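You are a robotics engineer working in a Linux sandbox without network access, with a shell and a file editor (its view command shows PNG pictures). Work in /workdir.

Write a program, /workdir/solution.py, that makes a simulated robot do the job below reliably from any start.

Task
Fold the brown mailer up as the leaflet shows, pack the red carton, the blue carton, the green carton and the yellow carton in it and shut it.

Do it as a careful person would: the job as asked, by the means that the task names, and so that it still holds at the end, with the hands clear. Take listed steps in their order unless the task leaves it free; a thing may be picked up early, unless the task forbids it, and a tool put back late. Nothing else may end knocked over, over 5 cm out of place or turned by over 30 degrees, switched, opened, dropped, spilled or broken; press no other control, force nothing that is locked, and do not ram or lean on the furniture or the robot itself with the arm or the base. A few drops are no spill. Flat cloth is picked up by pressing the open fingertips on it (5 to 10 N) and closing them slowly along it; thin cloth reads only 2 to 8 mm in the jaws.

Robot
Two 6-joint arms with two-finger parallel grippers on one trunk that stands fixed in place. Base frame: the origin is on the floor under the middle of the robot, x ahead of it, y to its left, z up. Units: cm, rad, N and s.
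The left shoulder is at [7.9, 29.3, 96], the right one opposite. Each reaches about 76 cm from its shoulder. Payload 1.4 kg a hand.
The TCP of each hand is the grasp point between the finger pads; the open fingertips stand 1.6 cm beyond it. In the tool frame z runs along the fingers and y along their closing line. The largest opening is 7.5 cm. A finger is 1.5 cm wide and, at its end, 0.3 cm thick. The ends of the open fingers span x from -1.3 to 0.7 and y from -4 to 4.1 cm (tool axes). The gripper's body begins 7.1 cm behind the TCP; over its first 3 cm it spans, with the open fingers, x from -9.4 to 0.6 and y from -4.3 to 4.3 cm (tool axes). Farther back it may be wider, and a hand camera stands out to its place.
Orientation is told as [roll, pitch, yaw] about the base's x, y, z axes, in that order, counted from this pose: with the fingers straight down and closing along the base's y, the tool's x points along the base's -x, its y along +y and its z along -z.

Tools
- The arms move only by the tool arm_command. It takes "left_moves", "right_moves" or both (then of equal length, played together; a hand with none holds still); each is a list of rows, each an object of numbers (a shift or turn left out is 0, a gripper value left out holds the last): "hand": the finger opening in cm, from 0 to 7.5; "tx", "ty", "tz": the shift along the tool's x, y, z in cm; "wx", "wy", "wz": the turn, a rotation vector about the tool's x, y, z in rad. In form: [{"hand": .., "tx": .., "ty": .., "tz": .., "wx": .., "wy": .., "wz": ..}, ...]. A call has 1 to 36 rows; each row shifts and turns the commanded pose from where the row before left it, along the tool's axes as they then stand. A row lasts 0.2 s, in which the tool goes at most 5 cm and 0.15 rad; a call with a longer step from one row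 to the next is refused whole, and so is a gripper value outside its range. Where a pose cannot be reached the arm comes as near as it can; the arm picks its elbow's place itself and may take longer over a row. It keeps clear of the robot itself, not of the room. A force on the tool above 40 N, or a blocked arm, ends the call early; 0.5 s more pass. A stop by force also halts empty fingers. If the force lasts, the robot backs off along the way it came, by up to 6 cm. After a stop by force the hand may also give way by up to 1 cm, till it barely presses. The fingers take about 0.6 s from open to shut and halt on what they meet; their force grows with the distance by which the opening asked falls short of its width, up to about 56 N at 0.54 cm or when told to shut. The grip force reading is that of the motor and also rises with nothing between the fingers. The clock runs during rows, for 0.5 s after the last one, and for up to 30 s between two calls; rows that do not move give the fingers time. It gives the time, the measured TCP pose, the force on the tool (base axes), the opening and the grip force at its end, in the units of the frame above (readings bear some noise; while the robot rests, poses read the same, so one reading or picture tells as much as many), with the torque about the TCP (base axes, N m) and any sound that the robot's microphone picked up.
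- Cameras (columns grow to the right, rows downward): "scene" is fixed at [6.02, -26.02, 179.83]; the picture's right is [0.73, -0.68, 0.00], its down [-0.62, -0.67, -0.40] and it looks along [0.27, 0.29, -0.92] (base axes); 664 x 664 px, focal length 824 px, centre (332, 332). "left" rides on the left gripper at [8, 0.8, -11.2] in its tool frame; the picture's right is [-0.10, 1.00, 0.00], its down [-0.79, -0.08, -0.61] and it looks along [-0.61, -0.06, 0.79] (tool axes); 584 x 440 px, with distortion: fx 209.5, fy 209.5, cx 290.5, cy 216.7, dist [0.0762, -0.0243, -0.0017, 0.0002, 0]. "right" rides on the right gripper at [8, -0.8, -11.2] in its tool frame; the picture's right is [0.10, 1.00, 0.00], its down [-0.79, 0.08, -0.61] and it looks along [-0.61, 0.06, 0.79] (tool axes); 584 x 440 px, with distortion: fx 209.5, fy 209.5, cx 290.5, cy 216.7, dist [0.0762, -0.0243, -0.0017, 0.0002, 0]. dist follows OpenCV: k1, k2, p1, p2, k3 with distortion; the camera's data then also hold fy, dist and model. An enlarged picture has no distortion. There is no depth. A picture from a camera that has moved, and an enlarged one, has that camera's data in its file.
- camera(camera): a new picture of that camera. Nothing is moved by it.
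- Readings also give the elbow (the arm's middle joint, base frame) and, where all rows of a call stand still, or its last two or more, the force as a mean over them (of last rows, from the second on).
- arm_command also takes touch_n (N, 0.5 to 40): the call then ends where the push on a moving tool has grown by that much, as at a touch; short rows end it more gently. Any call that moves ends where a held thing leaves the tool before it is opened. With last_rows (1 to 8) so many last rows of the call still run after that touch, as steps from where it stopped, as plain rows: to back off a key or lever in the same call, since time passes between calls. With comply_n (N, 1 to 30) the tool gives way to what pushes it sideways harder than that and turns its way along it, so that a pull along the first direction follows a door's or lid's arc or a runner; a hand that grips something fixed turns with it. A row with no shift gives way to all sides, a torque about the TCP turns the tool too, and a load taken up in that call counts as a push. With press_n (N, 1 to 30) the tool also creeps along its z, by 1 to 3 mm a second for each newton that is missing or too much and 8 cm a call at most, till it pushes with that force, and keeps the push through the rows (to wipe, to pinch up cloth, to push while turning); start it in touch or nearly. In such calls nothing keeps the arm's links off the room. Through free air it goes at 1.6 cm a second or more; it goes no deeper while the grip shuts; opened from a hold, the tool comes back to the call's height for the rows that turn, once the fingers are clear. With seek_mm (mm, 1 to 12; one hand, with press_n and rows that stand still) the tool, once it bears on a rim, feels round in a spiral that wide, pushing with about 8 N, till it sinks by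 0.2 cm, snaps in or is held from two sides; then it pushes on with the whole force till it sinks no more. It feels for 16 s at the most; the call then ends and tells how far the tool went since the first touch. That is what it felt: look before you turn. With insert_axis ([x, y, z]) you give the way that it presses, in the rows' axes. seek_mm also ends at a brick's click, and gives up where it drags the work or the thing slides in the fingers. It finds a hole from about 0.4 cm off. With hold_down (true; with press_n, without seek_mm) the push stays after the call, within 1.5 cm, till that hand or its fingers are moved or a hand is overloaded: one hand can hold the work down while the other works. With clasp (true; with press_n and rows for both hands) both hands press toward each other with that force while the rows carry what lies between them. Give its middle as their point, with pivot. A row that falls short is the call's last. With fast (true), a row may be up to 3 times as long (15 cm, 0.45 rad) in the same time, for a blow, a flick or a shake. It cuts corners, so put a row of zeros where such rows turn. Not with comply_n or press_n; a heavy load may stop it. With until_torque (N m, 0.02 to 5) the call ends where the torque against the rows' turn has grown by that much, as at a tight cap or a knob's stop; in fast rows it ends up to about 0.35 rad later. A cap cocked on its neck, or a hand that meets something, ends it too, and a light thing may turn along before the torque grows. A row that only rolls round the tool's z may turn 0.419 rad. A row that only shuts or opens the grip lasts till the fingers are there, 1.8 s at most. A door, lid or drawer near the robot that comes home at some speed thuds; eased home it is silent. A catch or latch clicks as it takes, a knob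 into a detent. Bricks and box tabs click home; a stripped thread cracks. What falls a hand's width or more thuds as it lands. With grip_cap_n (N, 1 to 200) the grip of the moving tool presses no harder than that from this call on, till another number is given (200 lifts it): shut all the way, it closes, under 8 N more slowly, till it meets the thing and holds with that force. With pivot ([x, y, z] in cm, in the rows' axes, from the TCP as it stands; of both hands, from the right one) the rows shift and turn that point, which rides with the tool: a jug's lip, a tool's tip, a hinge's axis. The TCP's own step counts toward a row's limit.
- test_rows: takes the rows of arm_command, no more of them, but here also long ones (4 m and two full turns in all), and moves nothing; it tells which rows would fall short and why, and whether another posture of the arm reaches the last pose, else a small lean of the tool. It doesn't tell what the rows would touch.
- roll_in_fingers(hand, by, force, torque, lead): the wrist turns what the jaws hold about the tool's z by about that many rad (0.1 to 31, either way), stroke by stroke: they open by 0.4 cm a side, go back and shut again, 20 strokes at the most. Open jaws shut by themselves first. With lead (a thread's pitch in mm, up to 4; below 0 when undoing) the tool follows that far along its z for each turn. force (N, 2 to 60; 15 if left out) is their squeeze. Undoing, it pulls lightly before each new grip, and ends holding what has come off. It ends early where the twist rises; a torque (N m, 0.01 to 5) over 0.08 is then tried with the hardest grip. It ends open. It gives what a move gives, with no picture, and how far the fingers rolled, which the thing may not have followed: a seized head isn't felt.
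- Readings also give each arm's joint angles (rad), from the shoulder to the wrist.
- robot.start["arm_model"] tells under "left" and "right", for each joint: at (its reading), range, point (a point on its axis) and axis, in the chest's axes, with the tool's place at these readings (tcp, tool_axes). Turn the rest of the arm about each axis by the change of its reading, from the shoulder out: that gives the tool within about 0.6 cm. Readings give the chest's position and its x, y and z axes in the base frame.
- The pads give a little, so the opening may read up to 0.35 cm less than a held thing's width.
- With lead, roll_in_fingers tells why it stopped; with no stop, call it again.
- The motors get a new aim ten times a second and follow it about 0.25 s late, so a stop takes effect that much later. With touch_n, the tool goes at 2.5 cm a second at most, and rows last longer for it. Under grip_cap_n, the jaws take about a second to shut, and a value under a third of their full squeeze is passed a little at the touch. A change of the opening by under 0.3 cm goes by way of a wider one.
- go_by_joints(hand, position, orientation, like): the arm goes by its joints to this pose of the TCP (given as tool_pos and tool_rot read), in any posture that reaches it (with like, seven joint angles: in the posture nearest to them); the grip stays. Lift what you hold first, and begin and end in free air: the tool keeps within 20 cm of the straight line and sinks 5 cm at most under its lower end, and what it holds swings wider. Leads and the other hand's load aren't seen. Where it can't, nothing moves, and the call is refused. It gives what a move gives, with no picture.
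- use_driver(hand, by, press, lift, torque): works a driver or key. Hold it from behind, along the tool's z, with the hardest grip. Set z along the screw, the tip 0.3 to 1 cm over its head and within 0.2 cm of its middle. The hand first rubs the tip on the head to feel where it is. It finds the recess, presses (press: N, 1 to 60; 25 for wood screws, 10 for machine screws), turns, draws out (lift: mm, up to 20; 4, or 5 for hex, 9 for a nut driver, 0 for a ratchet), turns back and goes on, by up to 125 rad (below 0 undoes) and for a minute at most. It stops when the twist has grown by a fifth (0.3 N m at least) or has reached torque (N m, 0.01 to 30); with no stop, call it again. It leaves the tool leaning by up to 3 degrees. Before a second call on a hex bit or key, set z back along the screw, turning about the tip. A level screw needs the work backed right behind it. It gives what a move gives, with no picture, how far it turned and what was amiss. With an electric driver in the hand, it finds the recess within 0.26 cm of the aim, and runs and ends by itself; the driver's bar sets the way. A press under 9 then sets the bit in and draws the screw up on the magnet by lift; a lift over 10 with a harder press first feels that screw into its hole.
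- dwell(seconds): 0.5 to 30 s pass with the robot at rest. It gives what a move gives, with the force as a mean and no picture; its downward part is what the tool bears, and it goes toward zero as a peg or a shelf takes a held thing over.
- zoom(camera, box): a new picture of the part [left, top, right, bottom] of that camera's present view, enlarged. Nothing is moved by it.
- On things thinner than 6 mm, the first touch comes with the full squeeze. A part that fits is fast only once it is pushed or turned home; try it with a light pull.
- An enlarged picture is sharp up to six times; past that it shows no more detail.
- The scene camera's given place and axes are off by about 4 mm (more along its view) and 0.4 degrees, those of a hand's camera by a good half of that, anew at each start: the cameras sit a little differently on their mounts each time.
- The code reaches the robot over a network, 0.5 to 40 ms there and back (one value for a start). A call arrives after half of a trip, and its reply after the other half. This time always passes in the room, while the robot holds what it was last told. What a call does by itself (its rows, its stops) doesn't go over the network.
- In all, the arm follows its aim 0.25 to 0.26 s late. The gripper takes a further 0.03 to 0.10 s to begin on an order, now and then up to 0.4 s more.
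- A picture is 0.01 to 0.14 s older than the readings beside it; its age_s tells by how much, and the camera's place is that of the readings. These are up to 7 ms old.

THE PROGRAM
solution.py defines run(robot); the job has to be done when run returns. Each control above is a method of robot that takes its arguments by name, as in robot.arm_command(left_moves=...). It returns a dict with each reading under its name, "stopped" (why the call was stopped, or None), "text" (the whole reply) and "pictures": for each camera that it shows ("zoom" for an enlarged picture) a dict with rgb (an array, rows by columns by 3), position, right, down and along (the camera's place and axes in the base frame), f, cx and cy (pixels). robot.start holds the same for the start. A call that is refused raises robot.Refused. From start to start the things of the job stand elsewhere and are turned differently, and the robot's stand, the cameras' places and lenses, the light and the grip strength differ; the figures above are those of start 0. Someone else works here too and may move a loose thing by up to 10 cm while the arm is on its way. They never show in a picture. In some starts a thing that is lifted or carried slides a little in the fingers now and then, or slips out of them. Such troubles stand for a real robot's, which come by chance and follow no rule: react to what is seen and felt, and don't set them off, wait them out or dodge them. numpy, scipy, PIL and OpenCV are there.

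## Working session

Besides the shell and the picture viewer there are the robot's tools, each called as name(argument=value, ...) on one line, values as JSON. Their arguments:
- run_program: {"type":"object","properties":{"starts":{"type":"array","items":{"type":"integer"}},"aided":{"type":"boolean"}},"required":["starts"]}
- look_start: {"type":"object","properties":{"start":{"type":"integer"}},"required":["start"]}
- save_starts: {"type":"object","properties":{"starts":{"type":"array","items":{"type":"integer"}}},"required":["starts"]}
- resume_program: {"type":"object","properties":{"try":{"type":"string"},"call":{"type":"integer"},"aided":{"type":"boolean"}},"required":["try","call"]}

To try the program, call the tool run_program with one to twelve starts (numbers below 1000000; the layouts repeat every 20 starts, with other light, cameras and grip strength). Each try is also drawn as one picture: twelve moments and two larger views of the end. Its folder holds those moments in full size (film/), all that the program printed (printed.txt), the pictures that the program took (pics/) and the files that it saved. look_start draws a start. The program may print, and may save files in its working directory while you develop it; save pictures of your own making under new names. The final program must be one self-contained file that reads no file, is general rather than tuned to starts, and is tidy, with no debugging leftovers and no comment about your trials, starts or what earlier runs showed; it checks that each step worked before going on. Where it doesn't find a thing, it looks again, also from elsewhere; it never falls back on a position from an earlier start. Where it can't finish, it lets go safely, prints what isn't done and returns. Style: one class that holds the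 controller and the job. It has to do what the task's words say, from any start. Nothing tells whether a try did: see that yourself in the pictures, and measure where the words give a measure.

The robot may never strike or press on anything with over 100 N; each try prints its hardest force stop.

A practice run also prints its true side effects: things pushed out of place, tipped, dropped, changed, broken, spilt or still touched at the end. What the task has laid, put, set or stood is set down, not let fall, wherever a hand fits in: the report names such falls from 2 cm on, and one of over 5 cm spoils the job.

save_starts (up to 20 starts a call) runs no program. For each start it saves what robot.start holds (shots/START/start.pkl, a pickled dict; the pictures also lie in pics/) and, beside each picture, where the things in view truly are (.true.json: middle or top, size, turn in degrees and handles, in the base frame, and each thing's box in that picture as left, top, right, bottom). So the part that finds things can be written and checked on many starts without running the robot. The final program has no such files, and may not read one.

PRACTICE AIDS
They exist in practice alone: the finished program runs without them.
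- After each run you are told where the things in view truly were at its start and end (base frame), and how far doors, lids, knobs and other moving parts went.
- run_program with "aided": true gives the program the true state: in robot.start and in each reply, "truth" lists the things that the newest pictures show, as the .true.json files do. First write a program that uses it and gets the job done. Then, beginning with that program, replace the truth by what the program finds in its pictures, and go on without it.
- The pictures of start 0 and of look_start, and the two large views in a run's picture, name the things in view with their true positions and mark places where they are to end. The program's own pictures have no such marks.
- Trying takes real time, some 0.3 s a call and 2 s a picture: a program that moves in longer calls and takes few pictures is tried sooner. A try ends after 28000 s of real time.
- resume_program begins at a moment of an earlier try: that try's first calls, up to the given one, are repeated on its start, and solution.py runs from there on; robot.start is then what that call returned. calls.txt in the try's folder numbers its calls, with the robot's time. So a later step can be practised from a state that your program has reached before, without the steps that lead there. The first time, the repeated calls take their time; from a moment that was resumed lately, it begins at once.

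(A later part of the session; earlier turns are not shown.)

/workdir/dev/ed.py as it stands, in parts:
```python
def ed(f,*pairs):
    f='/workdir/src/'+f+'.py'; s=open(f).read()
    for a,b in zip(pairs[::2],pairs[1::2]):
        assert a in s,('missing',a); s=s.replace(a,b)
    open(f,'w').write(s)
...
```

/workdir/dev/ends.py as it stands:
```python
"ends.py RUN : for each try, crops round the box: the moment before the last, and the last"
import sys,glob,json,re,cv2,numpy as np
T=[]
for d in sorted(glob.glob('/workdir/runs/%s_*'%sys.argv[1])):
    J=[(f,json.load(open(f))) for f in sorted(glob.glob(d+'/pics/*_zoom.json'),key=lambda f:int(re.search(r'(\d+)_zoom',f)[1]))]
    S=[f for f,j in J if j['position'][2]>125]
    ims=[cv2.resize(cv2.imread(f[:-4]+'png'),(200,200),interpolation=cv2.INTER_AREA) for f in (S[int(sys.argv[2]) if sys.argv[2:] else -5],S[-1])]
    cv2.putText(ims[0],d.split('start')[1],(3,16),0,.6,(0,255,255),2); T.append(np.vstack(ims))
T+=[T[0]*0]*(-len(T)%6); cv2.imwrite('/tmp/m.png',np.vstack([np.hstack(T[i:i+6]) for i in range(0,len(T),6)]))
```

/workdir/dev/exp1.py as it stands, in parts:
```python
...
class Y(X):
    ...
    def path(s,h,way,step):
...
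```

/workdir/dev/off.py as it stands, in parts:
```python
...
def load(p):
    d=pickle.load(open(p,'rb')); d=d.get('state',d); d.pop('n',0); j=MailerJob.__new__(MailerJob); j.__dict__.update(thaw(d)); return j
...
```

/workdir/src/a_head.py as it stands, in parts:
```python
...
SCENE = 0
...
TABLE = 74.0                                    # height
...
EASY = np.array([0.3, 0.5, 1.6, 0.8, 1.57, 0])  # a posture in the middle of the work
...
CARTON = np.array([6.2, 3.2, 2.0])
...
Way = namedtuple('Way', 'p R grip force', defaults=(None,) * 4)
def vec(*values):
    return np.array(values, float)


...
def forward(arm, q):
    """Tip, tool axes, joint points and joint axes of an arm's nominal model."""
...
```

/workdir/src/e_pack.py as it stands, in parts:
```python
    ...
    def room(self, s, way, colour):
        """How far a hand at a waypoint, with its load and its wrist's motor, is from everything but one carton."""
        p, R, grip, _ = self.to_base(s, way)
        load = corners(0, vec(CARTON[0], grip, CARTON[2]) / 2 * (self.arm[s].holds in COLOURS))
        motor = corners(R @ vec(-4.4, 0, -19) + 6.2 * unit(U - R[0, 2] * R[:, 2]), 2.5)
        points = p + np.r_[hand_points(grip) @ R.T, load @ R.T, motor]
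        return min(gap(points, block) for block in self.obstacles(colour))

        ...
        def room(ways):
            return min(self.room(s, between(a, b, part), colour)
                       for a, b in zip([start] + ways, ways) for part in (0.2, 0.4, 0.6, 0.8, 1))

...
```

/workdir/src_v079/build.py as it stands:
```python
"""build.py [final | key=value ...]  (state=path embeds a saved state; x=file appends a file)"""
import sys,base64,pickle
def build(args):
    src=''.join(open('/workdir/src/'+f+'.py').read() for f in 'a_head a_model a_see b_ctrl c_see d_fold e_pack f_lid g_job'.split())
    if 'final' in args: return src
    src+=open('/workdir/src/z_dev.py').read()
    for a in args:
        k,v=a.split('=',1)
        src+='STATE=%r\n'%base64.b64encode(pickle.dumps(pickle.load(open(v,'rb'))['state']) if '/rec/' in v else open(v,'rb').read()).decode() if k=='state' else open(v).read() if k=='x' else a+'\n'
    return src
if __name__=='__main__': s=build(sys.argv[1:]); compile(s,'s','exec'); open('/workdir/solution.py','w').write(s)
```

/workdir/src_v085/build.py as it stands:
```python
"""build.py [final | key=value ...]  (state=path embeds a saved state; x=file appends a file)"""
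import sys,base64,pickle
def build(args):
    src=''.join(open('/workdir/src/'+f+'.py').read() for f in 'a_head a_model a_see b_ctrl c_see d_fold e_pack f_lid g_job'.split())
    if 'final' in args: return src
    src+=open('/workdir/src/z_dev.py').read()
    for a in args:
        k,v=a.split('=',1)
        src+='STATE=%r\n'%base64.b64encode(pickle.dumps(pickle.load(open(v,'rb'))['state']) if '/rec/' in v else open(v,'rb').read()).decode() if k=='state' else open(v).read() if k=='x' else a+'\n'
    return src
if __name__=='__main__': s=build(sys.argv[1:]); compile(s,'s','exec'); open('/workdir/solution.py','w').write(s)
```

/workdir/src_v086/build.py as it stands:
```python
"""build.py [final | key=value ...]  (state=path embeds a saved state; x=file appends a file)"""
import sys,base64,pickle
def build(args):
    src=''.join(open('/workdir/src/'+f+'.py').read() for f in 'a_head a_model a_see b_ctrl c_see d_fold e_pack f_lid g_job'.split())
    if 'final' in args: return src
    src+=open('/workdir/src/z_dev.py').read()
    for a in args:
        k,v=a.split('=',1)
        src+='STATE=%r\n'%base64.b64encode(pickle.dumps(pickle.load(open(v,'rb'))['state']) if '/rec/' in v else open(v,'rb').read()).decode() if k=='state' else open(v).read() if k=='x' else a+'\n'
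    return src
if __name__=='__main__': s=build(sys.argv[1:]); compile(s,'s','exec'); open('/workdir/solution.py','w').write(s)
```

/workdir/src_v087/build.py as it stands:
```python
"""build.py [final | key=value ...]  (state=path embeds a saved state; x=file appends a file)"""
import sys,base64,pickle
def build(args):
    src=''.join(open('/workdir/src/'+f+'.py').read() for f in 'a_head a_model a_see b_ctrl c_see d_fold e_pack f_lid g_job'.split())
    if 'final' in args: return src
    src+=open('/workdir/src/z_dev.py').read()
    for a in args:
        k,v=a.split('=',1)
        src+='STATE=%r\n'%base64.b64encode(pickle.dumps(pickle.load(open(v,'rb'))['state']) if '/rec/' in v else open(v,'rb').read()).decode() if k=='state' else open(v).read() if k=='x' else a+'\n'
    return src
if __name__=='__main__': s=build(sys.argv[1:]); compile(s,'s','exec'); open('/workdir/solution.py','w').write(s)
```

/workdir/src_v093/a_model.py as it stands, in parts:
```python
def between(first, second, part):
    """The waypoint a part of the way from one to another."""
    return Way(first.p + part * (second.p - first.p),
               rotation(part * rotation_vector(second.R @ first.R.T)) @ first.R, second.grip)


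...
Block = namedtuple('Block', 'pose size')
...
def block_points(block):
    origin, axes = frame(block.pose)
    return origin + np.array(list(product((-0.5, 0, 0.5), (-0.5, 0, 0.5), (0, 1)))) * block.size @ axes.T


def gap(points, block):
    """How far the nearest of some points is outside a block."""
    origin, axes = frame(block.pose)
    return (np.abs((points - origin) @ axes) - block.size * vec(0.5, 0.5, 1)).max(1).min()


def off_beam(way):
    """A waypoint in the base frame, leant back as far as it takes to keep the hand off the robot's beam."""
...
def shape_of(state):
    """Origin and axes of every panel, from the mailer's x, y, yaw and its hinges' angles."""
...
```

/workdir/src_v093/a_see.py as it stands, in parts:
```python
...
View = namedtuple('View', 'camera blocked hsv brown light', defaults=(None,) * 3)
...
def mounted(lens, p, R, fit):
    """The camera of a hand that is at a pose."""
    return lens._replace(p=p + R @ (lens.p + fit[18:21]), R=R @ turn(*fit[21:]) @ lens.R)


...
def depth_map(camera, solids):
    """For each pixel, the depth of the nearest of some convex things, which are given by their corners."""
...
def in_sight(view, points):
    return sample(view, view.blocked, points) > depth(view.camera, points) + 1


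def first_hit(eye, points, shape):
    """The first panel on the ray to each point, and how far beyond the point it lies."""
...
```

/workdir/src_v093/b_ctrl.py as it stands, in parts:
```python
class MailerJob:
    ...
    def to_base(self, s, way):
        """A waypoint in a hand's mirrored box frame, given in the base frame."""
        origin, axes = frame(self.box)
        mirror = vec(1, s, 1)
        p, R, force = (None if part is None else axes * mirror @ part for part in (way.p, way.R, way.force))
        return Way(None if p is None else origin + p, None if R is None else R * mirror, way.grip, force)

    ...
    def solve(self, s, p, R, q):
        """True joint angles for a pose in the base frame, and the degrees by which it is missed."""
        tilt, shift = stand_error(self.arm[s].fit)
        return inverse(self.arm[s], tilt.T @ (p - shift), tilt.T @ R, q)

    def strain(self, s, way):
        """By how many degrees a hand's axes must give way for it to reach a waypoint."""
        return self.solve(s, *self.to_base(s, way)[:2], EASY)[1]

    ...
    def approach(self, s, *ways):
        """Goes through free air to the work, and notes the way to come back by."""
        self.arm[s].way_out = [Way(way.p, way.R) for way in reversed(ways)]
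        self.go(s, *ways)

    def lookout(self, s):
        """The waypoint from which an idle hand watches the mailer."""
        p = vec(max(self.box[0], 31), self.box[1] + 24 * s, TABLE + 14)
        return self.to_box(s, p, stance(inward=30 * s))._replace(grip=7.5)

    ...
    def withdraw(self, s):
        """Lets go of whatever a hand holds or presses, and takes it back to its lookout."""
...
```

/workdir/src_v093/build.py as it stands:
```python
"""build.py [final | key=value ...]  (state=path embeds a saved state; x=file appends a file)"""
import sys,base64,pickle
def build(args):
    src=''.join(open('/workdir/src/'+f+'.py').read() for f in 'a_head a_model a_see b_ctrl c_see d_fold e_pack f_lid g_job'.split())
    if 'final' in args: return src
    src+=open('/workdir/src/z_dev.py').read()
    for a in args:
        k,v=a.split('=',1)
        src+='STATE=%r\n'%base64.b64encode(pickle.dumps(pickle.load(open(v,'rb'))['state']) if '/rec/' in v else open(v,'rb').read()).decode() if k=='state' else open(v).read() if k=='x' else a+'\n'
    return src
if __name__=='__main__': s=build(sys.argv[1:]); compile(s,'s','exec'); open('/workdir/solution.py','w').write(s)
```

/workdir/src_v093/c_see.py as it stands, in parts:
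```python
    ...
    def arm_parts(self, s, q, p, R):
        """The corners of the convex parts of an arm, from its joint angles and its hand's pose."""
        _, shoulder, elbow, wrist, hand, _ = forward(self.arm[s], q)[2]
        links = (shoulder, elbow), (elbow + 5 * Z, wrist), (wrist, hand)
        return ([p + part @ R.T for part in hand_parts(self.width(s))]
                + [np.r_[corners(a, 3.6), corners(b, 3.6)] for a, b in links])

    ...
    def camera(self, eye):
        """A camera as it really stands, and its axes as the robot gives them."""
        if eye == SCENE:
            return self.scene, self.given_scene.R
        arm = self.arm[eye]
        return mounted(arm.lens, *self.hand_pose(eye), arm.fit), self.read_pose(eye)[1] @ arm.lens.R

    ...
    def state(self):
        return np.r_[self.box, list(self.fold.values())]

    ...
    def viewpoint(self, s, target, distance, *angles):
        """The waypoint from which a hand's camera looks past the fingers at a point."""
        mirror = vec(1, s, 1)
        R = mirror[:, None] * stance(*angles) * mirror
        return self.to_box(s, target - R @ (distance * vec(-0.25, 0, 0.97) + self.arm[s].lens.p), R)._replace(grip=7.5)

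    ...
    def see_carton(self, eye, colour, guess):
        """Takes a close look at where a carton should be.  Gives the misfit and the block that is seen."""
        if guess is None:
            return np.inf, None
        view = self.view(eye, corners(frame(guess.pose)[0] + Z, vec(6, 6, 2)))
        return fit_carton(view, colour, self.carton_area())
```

View /tmp/m.png

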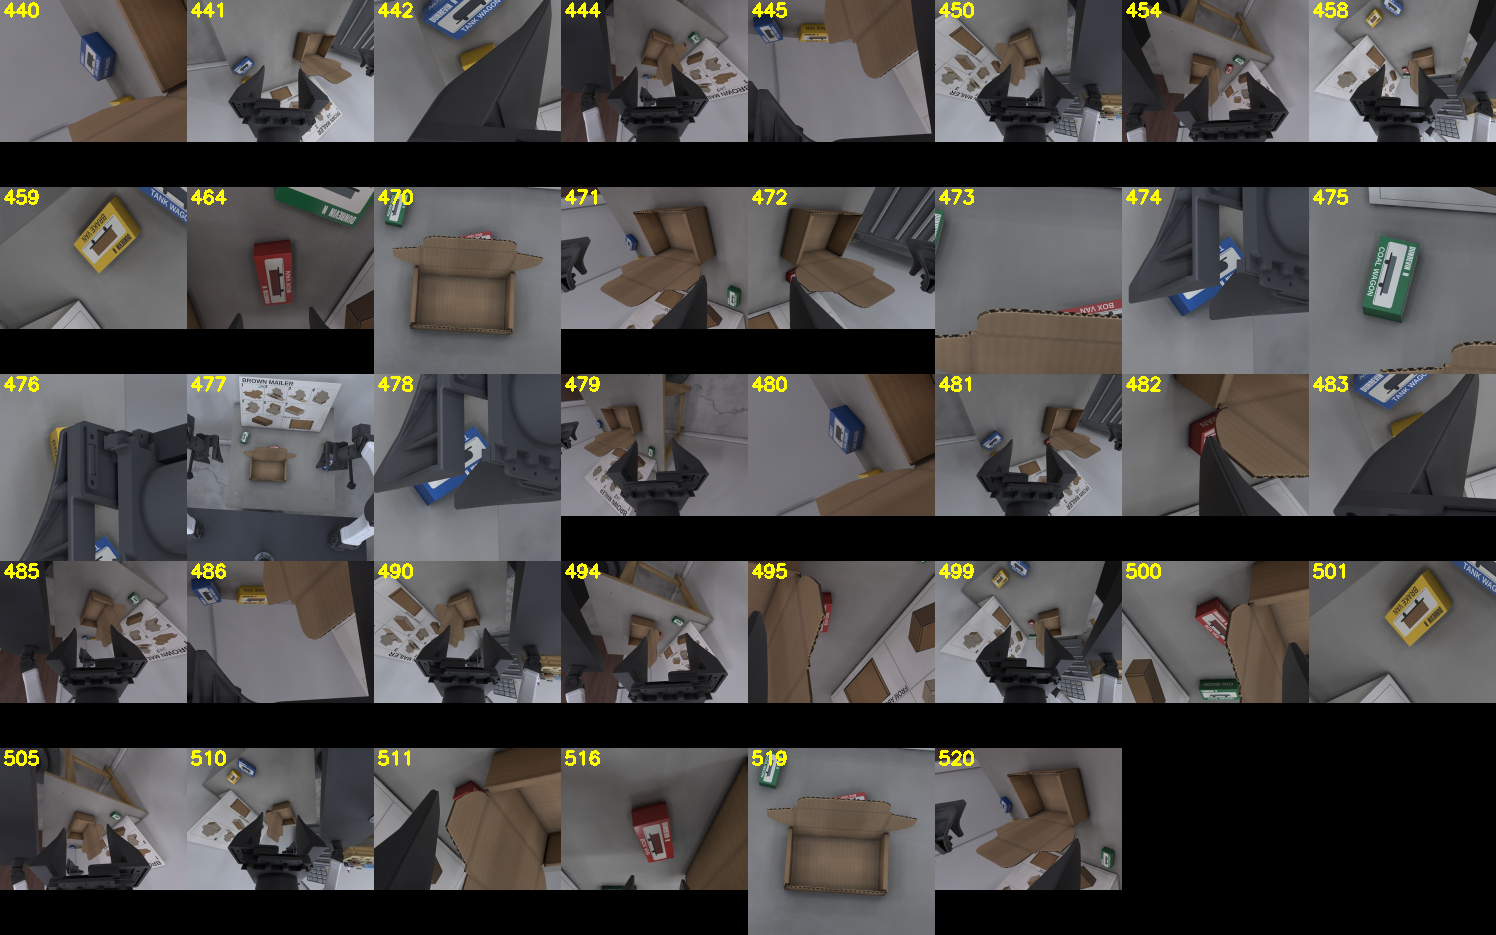

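```bash
cd /workdir; sed -n 145,171p src/c_see.py; grep -n "def " src/b_ctrl.py; sed -n '/def lookout/,$p' src/b_ctrl.py; sed -n '/^def fit_carton/,/^def [a-z_]*(/p' src/a_see.py; ls dev
```

```text
    def viewpoint(self, s, target, distance, *angles):
        """The waypoint from which a hand's camera looks past the fingers at a point."""
        mirror = vec(1, s, 1)
        R = mirror[:, None] * stance(*angles) * mirror
        return self.to_box(s, target - R @ (distance * vec(-0.25, 0, 0.97) + self.arm[s].lens.p), R)._replace(grip=7.5)

    def calibrate(self, s):
        """Learns where a hand really is from pictures of the flat blank, taken in many postures."""
        arm, sightings = self.arm[s], []
        target = self.to_base(s, Way(vec(5, 1, 0))).p
        self.park(-s)
        for distance, *angles in POSTURES:
            way = self.viewpoint(s, target, distance, *angles)
            way = next((raised for raised in (way._replace(p=way.p + up * Z) for up in range(0, 13, 2))
                        if raised.p[2] > 8 and self.room(s, raised, None) > 3.5), None)
            if way is None or self.strain(s, way) > 25:
                continue
            self.go(s, way, wait=0.4)
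            _, (view,), ((matched, seen),) = fit_edges(
                [self.view(s)], self.state(), 0 * self.state(), (2, 6), (4, 3, 2, 1.4, 1, 0.6, 0.4, 0.4))
            if matched > max(0.85 * seen, 70):
                sightings.append((self.read_joints(s), view.camera))
                arm.fit = fit_arm(arm, sightings)
                self.grey[s] *= table_colour(view, self.state()) ** (1 / len(sightings))
        self.go(s, Way(self.aim(s).p + 6 * Z))
        return len(sightings) >= 9

8:    def __init__(self, robot):
30:    def make_arm(self, s):
44:    def read_pose(self, s):
48:    def read_joints(self, s):
52:    def width(self, s):
55:    def load(self, s, q, force):
60:    def hand_pose(self, s):
65:    def accept_pose(self, s):
71:    def to_base(self, s, way):
78:    def to_box(self, s, p, R=DOWN):
84:    def tip(self, s):
87:    def aim(self, s):
90:    def solve(self, s, p, R, q):
95:    def strain(self, s, way):
99:    def plan(self, s, ways, step):
124:    def rows(self, s, commands):
139:    def move(self, ways, step=4.0, wait=0.0, carrying=False, **options):
141:        def are_within(distance):
175:    def play(self, rows, options):
194:    def go(self, s, *ways, **options):
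197:    def settle(self, s, way, **options):
208:    def approach(self, s, *ways):
213:    def lookout(self, s):
218:    def leaving_order(self):
222:    def withdraw(self, s):
238:    def anchor(self, s):
246:    def escape(self, s):
    def lookout(self, s):
        """The waypoint from which an idle hand watches the mailer."""
        p = vec(max(self.box[0], 31), self.box[1] + 24 * s, TABLE + 14)
        return self.to_box(s, p, stance(inward=30 * s))._replace(grip=7.5)

    def leaving_order(self):
        """Both hands: the one that is farther in first, unless it holds the mailer."""
        return sorted(SIDES, key=lambda s: (self.arm[s].holds not in (None, *COLOURS), self.tip(s)[1]))

    def withdraw(self, s):
        """Lets go of whatever a hand holds or presses, and takes it back to its lookout."""
        arm = self.arm[s]
        if arm.aim.force.any():
            self.go(s, Way(force=0 * Z))
        if arm.holds in ('front', 'lid', 'ear'):
            self.go(s, Way(grip=4.0), wait=0.4)
        ways, arm.holds, arm.way_out = arm.way_out, None, []
        if ways:
            self.go(s, ways[0], step=1.5)
        if ways or np.linalg.norm(self.aim(s).p - self.lookout(s).p) > 3:
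            self.go(s, *ways[1:], self.lookout(s), grip_cap_n=200)
        arm.trail = []
        if arm.adrift:
            self.anchor(s)

    def anchor(self, s):
        """Commands a free hand's pose absolutely.  Rows are relative, and a stop leaves their origin in doubt."""
        p, R, _, _ = self.arm[s].sent
        self.reading = self.robot.go_by_joints(
            hand=NAME[s], position=(p - TIP * R[:, 2]).tolist(), like=self.reading[NAME[s] + '_joint angles'],
            orientation=Rotation.from_matrix(R @ DOWN).as_euler('xyz').tolist())
        self.arm[s].adrift = False

    def escape(self, s):
        """After trouble: takes a hand back the way it came, or else straight up.  A carton is put back where it was."""
        arm, here = self.arm[s], self.tip(s)
        back = [self.to_box(s, p, R)._replace(grip=grip) for p, R, grip, _ in arm.trail[::-1]]
        while back[1:] and np.linalg.norm(back[1].p - here) < np.linalg.norm(back[0].p - here) + 0.01:
            del back[0]
        loaded = arm.holds in COLOURS and self.width(s) > 1.5
        unload = [way for way in back if loaded and way.grip]
        for attempt in range(4):
            if attempt or arm.holds in COLOURS and not loaded:
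                p, R, _, _ = self.aim(s)
                clear = p - 2 * R[:, 2] + max(3, 9 - p[2]) * Z
                aside = Way(vec(clear[0], max(clear[1], 20), clear[2]))
                over = Way(unload[0].p + 8 * Z, unload[0].R) if unload else aside
                arm.way_out = [Way(clear), over, *[Way(way.p) for way in unload[:1]], *unload]
            elif back and (loaded or not arm.holds):
                arm.way_out = back
            try:
                return self.withdraw(s)
            except InterruptedError as trouble:
                print(f'freeing the {NAME[s]} hand: {trouble}')
        raise RuntimeError(f'the {NAME[s]} hand is stuck')

def fit_carton(view, colour, area):
    """The block on the table that best explains a patch of a carton's colour, after its misfit in cm."""
    def misfit(pose, size, extent):
        return (project(camera, block_points(Block(pose, size))) @ ways).max(0) - extent - 0.07
    camera, fits, spots = view.camera, [(np.inf, None)], patch_of(view, colour)[1]
    spots = spots[((spots > area[0]) & (spots < area[1])).all(1)]
    if len(spots) < 25:
        return fits[0]
    spots = spots[::len(spots) // 300 + 1]
    centre = spots[(np.linalg.norm(spots - spots[:, None], axis=2) < 4).sum(1).argmax()]
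    ways = np.array([(cos(a), sin(a)) for a in range(0, 360, 10)]).T * depth(camera, vec(*centre, TABLE)) / camera.f[0]
    for paler in (1, 1.7, 2.8):                 # glare bleaches the glossy print
        pixels, spots = patch_of(view, colour, paler)
        for _ in range(3):
            near = np.linalg.norm(spots - centre, axis=1) < 6.5
            centre = spots[near].mean(0)
        extent = (pixels[near] @ ways).max(0)
        for order, doubt in (((0, 1, 2), 1), ((0, 2, 1), 2.5), ((1, 2, 0), 3.5)):
            known = CARTON[list(order)], extent
            start = min((vec(*centre, yaw) for yaw in range(0, 180, 15)),
                        key=lambda pose: misfit(pose, *known).reshape(2, -1).sum(0).std())
            fit = least_squares(misfit, start, args=known, loss='soft_l1', f_scale=0.08, x_scale=(1, 1, 20))
            fits.append((np.abs(fit.fun).mean() * doubt, Block(fit.x, known[0])))
    return min(fits, key=lambda pair: pair[0])


a1.py
a10.py
a11.py
a12.py
a2.py
a3.py
a4.py
a5.py
a6.py
a7.py
a8.py
a9.py
all0.png
all1.png
arm0.py
b.sh
cal14.pkl
cal14.py
cal9.pkl
d.sh
dry.py
ed.py
ends.py
evc.py
evl.py
exp0.py
exp1.py
film.py
front.py
g.sh
geo0.py
h.sh
hinge.py
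kin.py
l.sh
last.py
lay.py
lay2.py
lib0.py
looks.py
m.png
m2.png
mc.py
mk.sh
model.py
mont.py
off.py
old_side.py
packed.py
packed9.py
pics.py
plan.py
rec.py
rect.png
rect_raw.png
s.png
scn.py
shot.py
shw.py
sights.py
sim.py
sim2.py
st1.py
st2.py
st3.py
st4.py
st5.py
st6.py
st7.py
sum.py
t1.py
v.sh
vis0.py
```

```bash
cd /workdir; sed -n '/def approach/,/def lookout/p' src/b_ctrl.py; sed -n '/def free_hands/,/^    def [a-z_]*(self, s/p' src/d_fold.py | head -12; head -c 1500 dev/mc.py; echo; echo ----; head -c 1200 dev/plan.py; echo; echo ---; head -c 900 dev/sights.py; sed -n '/^def in_sight/,/^def [a-hj-z]/p;/^def depth_map/,/^def [a-ce-z]/p' src/a_see.py; nproc
```

```text
    def approach(self, s, *ways):
        """Goes through free air to the work, and notes the way to come back by."""
        self.arm[s].way_out = [Way(way.p, way.R) for way in reversed(ways)]
        self.go(s, *ways)

    def lookout(self, s):
    def free_hands(self):
        """Takes both hands off the mailer, and looks how it lies then."""
        busy = any(self.arm[s].way_out for s in SIDES)
        for s in self.leaving_order():
            self.withdraw(s)
        if busy:
            self.look()

    # ------------------------------------------------------------------ back and front walls

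    def pry_ear(self, s, push):
"Monte Carlo of the packing plan: mc.py SEED ROUNDS"
from off import *
import time,glob
def dry(j):
    log=[]; t=time.time(); j.find_cartons=j.free_hands=j.look=lambda *a:None; j.go=j.bring=j.put_down=j.settle=lambda *a,**k:None; j.pick=lambda s,c,g:log.append(sys._getframe(1).f_code.co_name[:4]+c[0])
    def hf(s,w): j.cartons={c:b._replace(pose=b.pose+w-j.box) if j.is_packed(b) else b for c,b in j.cartons.items()}; log.append('WAY%d,%d'%tuple((w-j.box)[:2].round())); j.box=w
    j.hold_front=hf
    try: j.pack_cartons()
    except RuntimeError as e: log.append('FAIL')
    return log,round(time.time()-t)
if __name__=='__main__':
  rng=np.random.default_rng(int(sys.argv[1])); L={}
  for f in sorted(glob.glob('/workdir/runs/07[678]_*/state_6.pkl')): L[int(f.split('start')[1].split('/')[0])%20]=f
  N=W=0
  for it in range(int(sys.argv[2])):
    for n,f in sorted(L.items()):
      j=load(f); j.confirmed=None; j.slots={}; c=rng.choice(COLOURS); b=j.cartons[c]
      while 1:
        a=rng.uniform(0,360); B=b._replace(pose=b.pose+vec(cos(a),sin(a),0)*rng.uniform(3,10)+vec(0,0,rng.uniform(-30,30))); P=block_points(B)
        if min(gap(P,o) for o in j.obstacles(c))>0.8 and j.table[0,1]-2<P[:,1].min() and P[:,1].max()<j.table[1,1]+2: break
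      j.cartons[c]=B; r=j.to_box(1,frame(B.pose)[0]).p[:2].round(1); log,t=dry(j); N+=1; W+=any('WAY' in x for x in log)
      if any('FAIL' in x for x in log) or t>15: print(n,c,r,round(B.pose[2]%180),log,t,flush=True)
  print(N,W)

----
from sim import *
import itertools
class Plan:
    def __init__(s,c=(37,0),yaw=0):
        S=pickle.load(open('/workdir/shots/14/start.pkl','rb')); s.m,s.d,s.ch=build(S['arm_model'],c,np.radians(yaw)); m=s.m
        s.N=[m.geom(i).name for i in range(m.ngeom)]; s.place(c,yaw)
        for h in s.ch: s.park(h)
    def place(s,c,yaw):
        s.c=np.r_[c,74.]; s.B=rv([0,0,np.radians(yaw)]); a=s.m.joint('base').qposadr[0]; s.d.qpos[a:a+7]=np.r_[c[0]/100,c[1]/100,.7415,np.cos(np.radians(yaw/2)),0,0,np.sin(np.radians(yaw/2))]
    def park(s,h): s.set(h,s.B.T@([25,48*(1 if h=='left' else -1),98]-s.c),R0)
    def set(s,h,p,R,g=0):
        R=s.B@R; ch=s.ch[h]; p=s.B@p+s.c-R[:,2]*1.6; w=p+R@[-4.4,0,-16.3]-ch.pt[0]; q=np.array([np.arctan2(w[1],w[0])*ch.ax[0][2],.9,1.3,.9,1.57,0])
        a,A=ch.fk(q); q[5]=logr(R@A.T)@ch.fk(q,True)[3][5]; q,mg=ch.ik(p,R,q); o=0 if h=='left' else 8
        s.d.qpos[o:o+6]=q; s.d.qpos[o+6:o+8]=g/200; return mg
    def fold(s,**k):
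        for n in HL: s.d.qpos[s.m.joint(n).qposadr[0]]=np.radians(k.get(n,k.get(n[1:],0) if n[0] in 'LR' and n!='Lid' else 0))
    def G(s,f): return [i for i,n in enumerate(s.N) if f(n)]
    def dist(s,A,B,mx=6):
        mujoco.mj_ki
---
"sights.py PATTERN : recomputes the calibration sightings of runs -> /tmp/sights/RUN.pkl"
from rec import *
import os
from multiprocessing import Pool
def one(d):
    out='/tmp/sights/'+os.path.basename(d)+'.pkl'
    if os.path.exists(out): return
    S={1:[],-1:[]}; A={}
    for f in sorted(glob.glob(d+'/rec/00[0-7]*.pkl')):
        r=raw(f)
        if r['state']['why']['who'][0]!='calibrate': continue
        j,v=load(r); s=j.why['eye']
        _,(v,),((m,n),)=fit_edges([v],j.state(),0*j.state(),(2,6),(4,3,2,1.4,1,.6,.4,.4))
        if m>max(.85*n,70): S[s].append((j.read_joints(s),v.camera,r['n'],m,n)); A[s]=j.arm[s]
    pickle.dump(freeze(dict(S={s:[list(x) for x in S[s]] for s in S},A=A,box=j.box)),open(out,'wb'))
if __name__=='__main__':
    os.makedirs('/tmp/sights',exist_ok=True); Pool(2).map(one,[d for p in sys.argv[1:] for d in glob.glob('/workdir/runs/%s_*'%p)])
def depth_map(camera, solids):
    """For each pixel, the depth of the nearest of some convex things, which are given by their corners."""
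    depths = np.full(camera.size[::-1], 1e3, 'f4')
    for points in sorted(solids, key=lambda points: -depth(camera, points).min()):
        nearest = depth(camera, points).min()
        if nearest > 2:
            hull = cv2.convexHull(project(camera, points).astype('i4'))
            cv2.fillConvexPoly(depths, hull, nearest)
            cv2.polylines(depths, [hull], True, nearest, int(min(1 + camera.f[0] / nearest, 30)))
    return depths


def view_of(picture, grey, camera, solids):
def in_sight(view, points):
    return sample(view, view.blocked, points) > depth(view.camera, points) + 1


def first_hit(eye, points, shape):
2
```

```bash
cd /workdir; cat dev/off.py; sed -n '/^def first_hit/,/^def [a-eg-z]/p;/^def sample/,/^def [a-rt-z]/p;/^def mounted/,/^def [a-ln-z]/p' src/a_see.py; sed -n 55,123p src/b_ctrl.py; ls runs/*/state_6.pkl | wc -l
```

```text
"offline: load(state path) gives a job without a robot"
import sys,pickle; sys.path.insert(0,'/workdir/src')
import build
G={}; exec(build.build([]),G); globals().update({k:v for k,v in G.items() if not k.startswith('__')})
def load(p):
    d=pickle.load(open(p,'rb')); d=d.get('state',d); d.pop('n',0); j=MailerJob.__new__(MailerJob); j.__dict__.update(thaw(d)); return j
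LY={1:2.3,3:15,4:7.9,5:8.2,6:6.1,8:11.4,9:6.9,13:2.7}
def load74(n,k):
    j=load('/workdir/runs/074_start%d/state_%d.pkl'%(n,k)); j.leaflet=vec(j.leaflet,LY[n]); return j
def stub(j,verbose=False):
    j.play=lambda rows,o:(None,0); j.tip=lambda s:j.aim(s).p; j.look=lambda *a:None; j.width=lambda s:0.25 if j.arm[s].holds not in COLOURS else 3; j.anchor=lambda s:None
    mv=j.move
    def move(ways,**k):
        mv(ways,**k); s=list(ways)[0]; f=sys._getframe(1)
        while f.f_code.co_name in('go','settle'): f=f.f_back
        if verbose and f.f_code.co_name!='withdraw': print(f.f_code.co_name,s,j.aim(s).p.round(1),round(j.arm[s].aim.grip,1),round(j.solve(s,*j.arm[s].aim[:2],j.arm[s].q)[1]))
    j.move=move; return j
def mounted(lens, p, R, fit):
    """The camera of a hand that is at a pose."""
    return lens._replace(p=p + R @ (lens.p + fit[18:21]), R=R @ turn(*fit[21:]) @ lens.R)


def fit_arm(arm, sightings):
def sample(view, image, points):
    """An image's values where some points appear; nan outside the picture."""
    pixels = project(view.camera, points)
    return map_coordinates(image, [pixels[..., 1], pixels[..., 0]], order=1, cval=np.nan)


def in_sight(view, points):
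def first_hit(eye, points, shape):
    """The first panel on the ray to each point, and how far beyond the point it lies."""
    origins, axes = shape
    starts, rays = np.einsum('ki,kij->kj', eye - origins, axes)[:, None], unit(points - eye) @ axes
    reach = -starts[..., 2] / (rays[..., 2] + 1e-9)
    cells = np.clip((starts[..., :2] + reach[..., None] * rays[..., :2] + 30) * 10 + 0.5, 0, 599).astype(int)
    reach[(PANEL_MAP[cells[..., 1], cells[..., 0]] != np.arange(len(axes))[:, None]) | (reach < 0)] = np.inf
    return reach.argmin(0), reach.min(0) - np.linalg.norm(points - eye, axis=1)


def contours(view, shape):
    def load(self, s, q, force):
        """The joint torques with which a fingertip exerts a force."""
        tip, _, points, axes = forward(self.arm[s], q)
        return np.cross(axes, tip - points) @ force / 100

    def hand_pose(self, s):
        """Where a hand really is, in the base frame."""
        arm, q = self.arm[s], self.read_joints(s)
        return true_pose(arm, q - FLEX * self.load(s, q, arm.aim.force), arm.fit)

    def accept_pose(self, s):
        """Takes the pose that a hand has as the one it was sent to."""
        arm = self.arm[s]
        arm.aim = Way(*self.hand_pose(s), arm.aim.grip, np.zeros(3))
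        arm.q, arm.sent, arm.lead = self.read_joints(s), Way(*self.read_pose(s)), np.zeros(6)

    def to_base(self, s, way):
        """A waypoint in a hand's mirrored box frame, given in the base frame."""
        origin, axes = frame(self.box)
        mirror = vec(1, s, 1)
        p, R, force = (None if part is None else axes * mirror @ part for part in (way.p, way.R, way.force))
        return Way(None if p is None else origin + p, None if R is None else R * mirror, way.grip, force)

    def to_box(self, s, p, R=DOWN):
        """A pose in the base frame, given as a waypoint in a hand's mirrored box frame."""
        origin, axes = frame(self.box)
        mirror = vec(1, s, 1)
        return Way((p - origin) @ axes * mirror, (axes * mirror).T @ R * mirror)

    def tip(self, s):
        return self.to_box(s, *self.hand_pose(s)).p

    def aim(self, s):
        return self.to_box(s, *self.arm[s].aim[:2])

    def solve(self, s, p, R, q):
        """True joint angles for a pose in the base frame, and the degrees by which it is missed."""
        tilt, shift = stand_error(self.arm[s].fit)
        return inverse(self.arm[s], tilt.T @ (p - shift), tilt.T @ R, q)

    def strain(self, s, way):
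        """By how many degrees a hand's axes must give way for it to reach a waypoint."""
        return self.solve(s, *self.to_base(s, way)[:2], EASY)[1]

    def plan(self, s, ways, step):
        """Commanded tip, axes and opening, row by row, that take a hand through waypoints."""
        arm, commands = self.arm[s], []
        for way in ways:
            old = arm.aim
            new = arm.aim = off_beam(Way(*(a if b is None else b for a, b in zip(old, self.to_base(s, way)))))
            swing = rotation_vector(new.R @ old.R.T)
            count = int(np.ceil(max(1, np.linalg.norm(new.p - old.p) / step,
                                    np.linalg.norm(swing) / (0.125 * min(1, step)),
                                    np.linalg.norm(new.force - old.force) / 4)))
            notches = int(abs(new.grip - old.grip) / 0.32)      # the jaws make no smaller steps
            if not notches:
                arm.aim = new._replace(grip=old.grip)
            for part in np.arange(1, count + 1) / count:
                grip = old.grip + (new.grip - old.grip) * np.ceil(part * notches) / max(notches, 1)
                arm.trail.append(between(old, new._replace(grip=grip), part))
                q = self.solve(s, *arm.trail[-1][:2], arm.q)[0]
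                arm.lead = np.clip(arm.lead + 3 * (q - arm.q), -FRICTION / STIFFNESS, FRICTION / STIFFNESS)
                arm.q = q
                push = self.load(s, q, old.force + part * (new.force - old.force)) * (1 / STIFFNESS + FLEX)
                order = q - joint_error(arm, q, arm.fit) + arm.lead + push
                order = np.clip(order, arm.limits[:, 0] + 0.02, arm.limits[:, 1] - 0.02)
                commands.append(Way(*forward(arm, order)[:2], round(float(np.clip(grip, 0, 7.5)), 2)))
        return commands

99
```

```bash
cd /workdir; cat > dev/cover.py <<'E'
"which table places are seen whole by the carton search"
from off import *
import glob
L={}
for f in sorted(glob.glob('/workdir/runs/0[789]*/state_6.pkl')):
    if int(f.split('/')[3][:3])>=76: L[int(f.split('start')[1].split('/')[0])%20]=f
def views(j,spots):
    def pose(s,w): p,R=off_beam(j.to_base(s,w))[:2]; q=j.solve(s,p,R,EASY)[0]; return q,*forward(j.arm[s],q)[:2]
    rest={s:pose(s,j.lookout(s)) for s in SIDES}; j.width=lambda s:7.5
    def mk(eye,P):
        cam=j.scene if eye==SCENE else mounted(j.arm[eye].lens,*P[eye][1:],j.arm[eye].fit)
        return View(cam,depth_map(cam,[x for s in SIDES for x in j.arm_parts(s,*P[s])]))
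    out=[mk(e,rest) for e in (0,1,-1)]; info=[]
    for sp in spots:
        for s in SIDES:
            t=vec(max(j.box[0],35),j.box[1],TABLE)+vec(sp[0],sp[1]*s,0); w=j.viewpoint(s,t,*sp[2:]); info.append((j.strain(s,w),j.room(s,w,None),min(j.room(s,between(j.lookout(s),w,k),None) for k in np.linspace(0,1,9)),*w.p))
            out.append(mk(s,{**rest,s:pose(s,w)}))
    return out,np.array(info)
def cover(j,V):
    sh=shape_of(j.state()); M={}
    for u in range(-12,28,2):
        for v in range(-30,31,2):
            p=j.to_base(1,Way(vec(u,v,0))).p; B=Block(vec(*p[:2],60),CARTON); P=block_points(B)
            if min(gap(P,o) for o in (Block(j.box,vec(10.6,18.3,6)),))<.3 or p[0]>j.leaflet[0]-3 or not j.table[0,1]-2<p[1]<j.table[1,1]+2: continue
            M[u,v]=max((in_sight(w,P)&(first_hit(w.camera.p,P,sh)[1]>0)).mean() for w in V)
    return M
if __name__=='__main__':
    spots=eval(sys.argv[1]); A={}; I=[]
    for n,f in sorted(L.items()):
        j=load(f); V,info=views(j,spots); I.append(info)
        for k,x in cover(j,V).items(): A.setdefault(k,[]).append(x)
    I=np.array(I); print('max strain',I[...,0].max(0).round(),'min room',I[...,1].min(0).round(1),'on way',I[...,2].min(0).round(1)); print(I[0,::2,3:].round())
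    for u in range(26,-13,-2): print('%3d '%u+''.join(' ' if (u,v) not in A else '.' if min(A[u,v])==1 else str(int(np.mean(A[u,v])*10)) for v in range(30,-31,-2)))
E
cd dev; python3 cover.py "[(0,3,40,-60,15,15),(10,16,40,-60,15,15),(-2,16,40,-60,15,15)]"
```

```text
max strain [0. 0. 0. 0. 0. 0.] min room [7.2 7.4 8.9 8.9 8.8 8.9] on way [5.1 5.4 7.3 7.3 7.2 7.2]
[[ -8.  11.  24.]
 [  2.  24.  24.]
 [-10.  24.  24.]]
 26 .............................. 
 24 ...............................
 22 ...............................
 20 ...............................
 18 ...............................
 16 ...............................
 14 .............999...............
 12 ............97778..............
 10 ...........97644479............
  8 ..........         9...........
  6 .........            ..........
  4 .........             .........
  2 .........             .........
  0 .........             .........
 -2 .........             .........
 -4 .........             .........
 -6 ..........            .........
 -8 ............         ..........
-10 ...............................
-12 ...............................
```

```bash
cd /workdir/dev; for e in "(13,6,40,-90,8,20)" "(13,4,40,-90,5,25)" "(14,8,40,-90,10,15)" "(12,4,40,-75,8,25)"; do echo $e; python3 cover.py "[(0,3,40,-60,15,15),(10,16,40,-60,15,15),(-2,16,40,-60,15,15),$e]" | sed -n '1p;5p;11,16p'; done
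```

```text
(13,6,40,-90,8,20)
max strain [0. 0. 0. 0. 0. 0. 0. 0.] min room [7.2 7.4 8.9 8.9 8.8 8.9 6.3 6.4] on way [5.1 5.4 7.3 7.3 7.2 7.2 4.8 4.9]
 [  9.  17.  23.]]
 16 ...............................
 14 ...............................
 12 ...............................
 10 ...............................
  8 ..........         ............
  6 .........            ..........
(13,4,40,-90,5,25)
max strain [0. 0. 0. 0. 0. 0. 0. 0.] min room [7.2 7.4 8.9 8.9 8.8 8.9 6.5 6.5] on way [5.1 5.4 7.3 7.3 7.2 7.2 4.8 4.8]
 [ 10.  17.  23.]]
 16 ...............................
 14 ...............................
 12 ...............................
 10 ...............................
  8 ..........         ............
  6 .........            ..........
(14,8,40,-90,10,15)
max strain [0. 0. 0. 0. 0. 0. 0. 0.] min room [7.2 7.4 8.9 8.9 8.8 8.9 6.2 6.3] on way [5.1 5.4 7.3 7.3 7.2 7.2 4.9 5. ]
 [  9.  17.  24.]]
 16 ...............................
 14 ...............................
 12 ...............................
 10 ...............................
  8 ..........         ............
  6 .........            ..........
(12,4,40,-75,8,25)
max strain [0. 0. 0. 0. 0. 0. 0. 0.] min room [7.2 7.4 8.9 8.9 8.8 8.9 5.8 5.8] on way [5.1 5.4 7.3 7.3 7.2 7.2 4.6 4.6]
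 [  8.  17.  22.]]
 16 ...............................
 14 ...............................
 12 ...............................
 10 ...............9...............
  8 ..........         ............
  6 .........            ..........
```

```bash
cd /workdir; sed -n 8,29p src/b_ctrl.py; python3 - <<'E'
import sys; sys.path.insert(0,'dev')
from ed import ed
ed('a_head',"# The mailer.\n","""# Where a hand looks for hidden cartons: at which u and v, with what yaw, lean ahead and inward.
SEARCH = [(0, 3, -60, 15, 15), (10, 16, -60, 15, 15), (13, 6, -90, 8, 20), (-2, 16, -60, 15, 15)]

# The mailer.
""")
ed('c_see',"""        best = {colour: self.see_carton(SCENE, colour, self.cartons.get(colour)) for colour in colours}
        for spot, eye in [(None, SCENE), *product((None, vec(0, 3, 0), vec(10, 16, 0), vec(-2, 16, 0)), SIDES)]:
""","""        best = {colour: self.close_up.pop(colour, None) or self.see_carton(SCENE, colour, self.cartons.get(colour))
                for colour in colours}
        for spot, eye in [(None, SCENE), *product((None, *SEARCH), SIDES)]:
""")
ed('c_see',"""            if spot is not None:
                target = vec(max(self.box[0], 35), self.box[1], TABLE) + spot * vec(1, eye, 1)
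                self.approach(eye, self.viewpoint(eye, target, 40, -60, 15, 15))
""","""            if spot:
                target = vec(max(self.box[0], 35) + spot[0], self.box[1] + eye * spot[1], TABLE)
                self.approach(eye, self.viewpoint(eye, target, 40, *spot[2:]))
""")
ed('c_see',"""            if spot is not None:
                self.withdraw(eye)
""","""            if spot:
                self.withdraw(eye)
""")
ed('e_pack',"""                raise InterruptedError(f'the {colour} carton is not where it was')
""","""                self.close_up[colour] = misfit, seen
                raise InterruptedError(f'the {colour} carton is not where it was')
""")
E
cd dev; (timeout 400 python3 mc.py 11 8 > /tmp/mc1.txt 2>&1 &) ; timeout 400 python3 mc.py 12 8 > /tmp/mc2.txt 2>&1; sleep 5; cat /tmp/mc1.txt /tmp/mc2.txt | cut -c1-200
```

```text
    def __init__(self, robot):
        self.robot = robot
        self.reading = robot.start
        self.arm = {s: self.make_arm(s) for s in SIDES}
        for s in SIDES:
            self.accept_pose(s)
        self.scene = self.given_scene = camera_of(robot.start['pictures']['scene'])
        self.grey = {eye: grey_of(robot.start['pictures'][NAME[eye]]) for eye in NAME}
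        self.box = np.zeros(3)                  # x, y and yaw of the mailer
        self.work = np.zeros(3)                 # where it is folded and packed
        self.fold = dict.fromkeys(HINGES, 0.0)  # its hinges' angles
        self.locking = None                     # the side whose tab was last worked at
        self.latched = set()                    # sides whose tab has clicked home
        self.cartons = {}                       # colour: where that carton was last seen
        self.slots = {}                         # colour: u and v at which that carton was packed
        self.confirmed = None                   # the carton that a second look has found unmoved
        self.table = None                       # corners of the area known to be table
        self.leaflet = None                     # x and y of the middle of its foot
        self.lead = LEFT                        # the hand that first lifts the blank

    # ------------------------------------------------------------------ controller

160 21
160 26
```

```bash
cd /workdir; python3 - <<'E'
import sys; sys.path.insert(0,'dev')
from ed import ed
ed('b_ctrl',"""        self.confirmed = None  ""","""        self.close_up = {}                      # colour: how a hand has just seen that carton, where it had moved
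        self.confirmed = None  """)
E
python3 src/build.py final; diff solution.py solution_v093.txt; awk 'length>120' solution.py | wc -l; python3 -c "import solution"; grep -n -B3 -A2 "# -* seeing" solution.py; cp solution.py solution_v094.txt; rm -rf src_v094; cp -r src src_v094; python3 dev/ends.py 093
```

```text
49,51d48
< # Where a hand looks for hidden cartons: at which u and v, with what yaw, lean ahead and inward.
< SEARCH = [(0, 3, -60, 15, 15), (10, 16, -60, 15, 15), (13, 6, -90, 8, 20), (-2, 16, -60, 15, 15)]
< 
626d622
<         self.close_up = {}                      # colour: how a hand has just seen that carton, where it had moved
1081,1083c1077,1078
<         best = {colour: self.close_up.pop(colour, None) or self.see_carton(SCENE, colour, self.cartons.get(colour))
<                 for colour in colours}
<         for spot, eye in [(None, SCENE), *product((None, *SEARCH), SIDES)]:
---
>         best = {colour: self.see_carton(SCENE, colour, self.cartons.get(colour)) for colour in colours}
>         for spot, eye in [(None, SCENE), *product((None, vec(0, 3, 0), vec(10, 16, 0), vec(-2, 16, 0)), SIDES)]:
1087,1089c1082,1084
<             if spot:
<                 target = vec(max(self.box[0], 35) + spot[0], self.box[1] + eye * spot[1], TABLE)
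<                 self.approach(eye, self.viewpoint(eye, target, 40, *spot[2:]))
---
>             if spot is not None:
>                 target = vec(max(self.box[0], 35), self.box[1], TABLE) + spot * vec(1, eye, 1)
>                 self.approach(eye, self.viewpoint(eye, target, 40, -60, 15, 15))
1096c1091
<             if spot:
---
>             if spot is not None:
1518d1512
<                 self.close_up[colour] = misfit, seen
0
870-                print(f'freeing the {NAME[s]} hand: {trouble}')
871-        raise RuntimeError(f'the {NAME[s]} hand is stuck')
872-
873:    # ------------------------------------------------------------------ seeing
874-
875-    def arm_parts(self, s, q, p, R):
```

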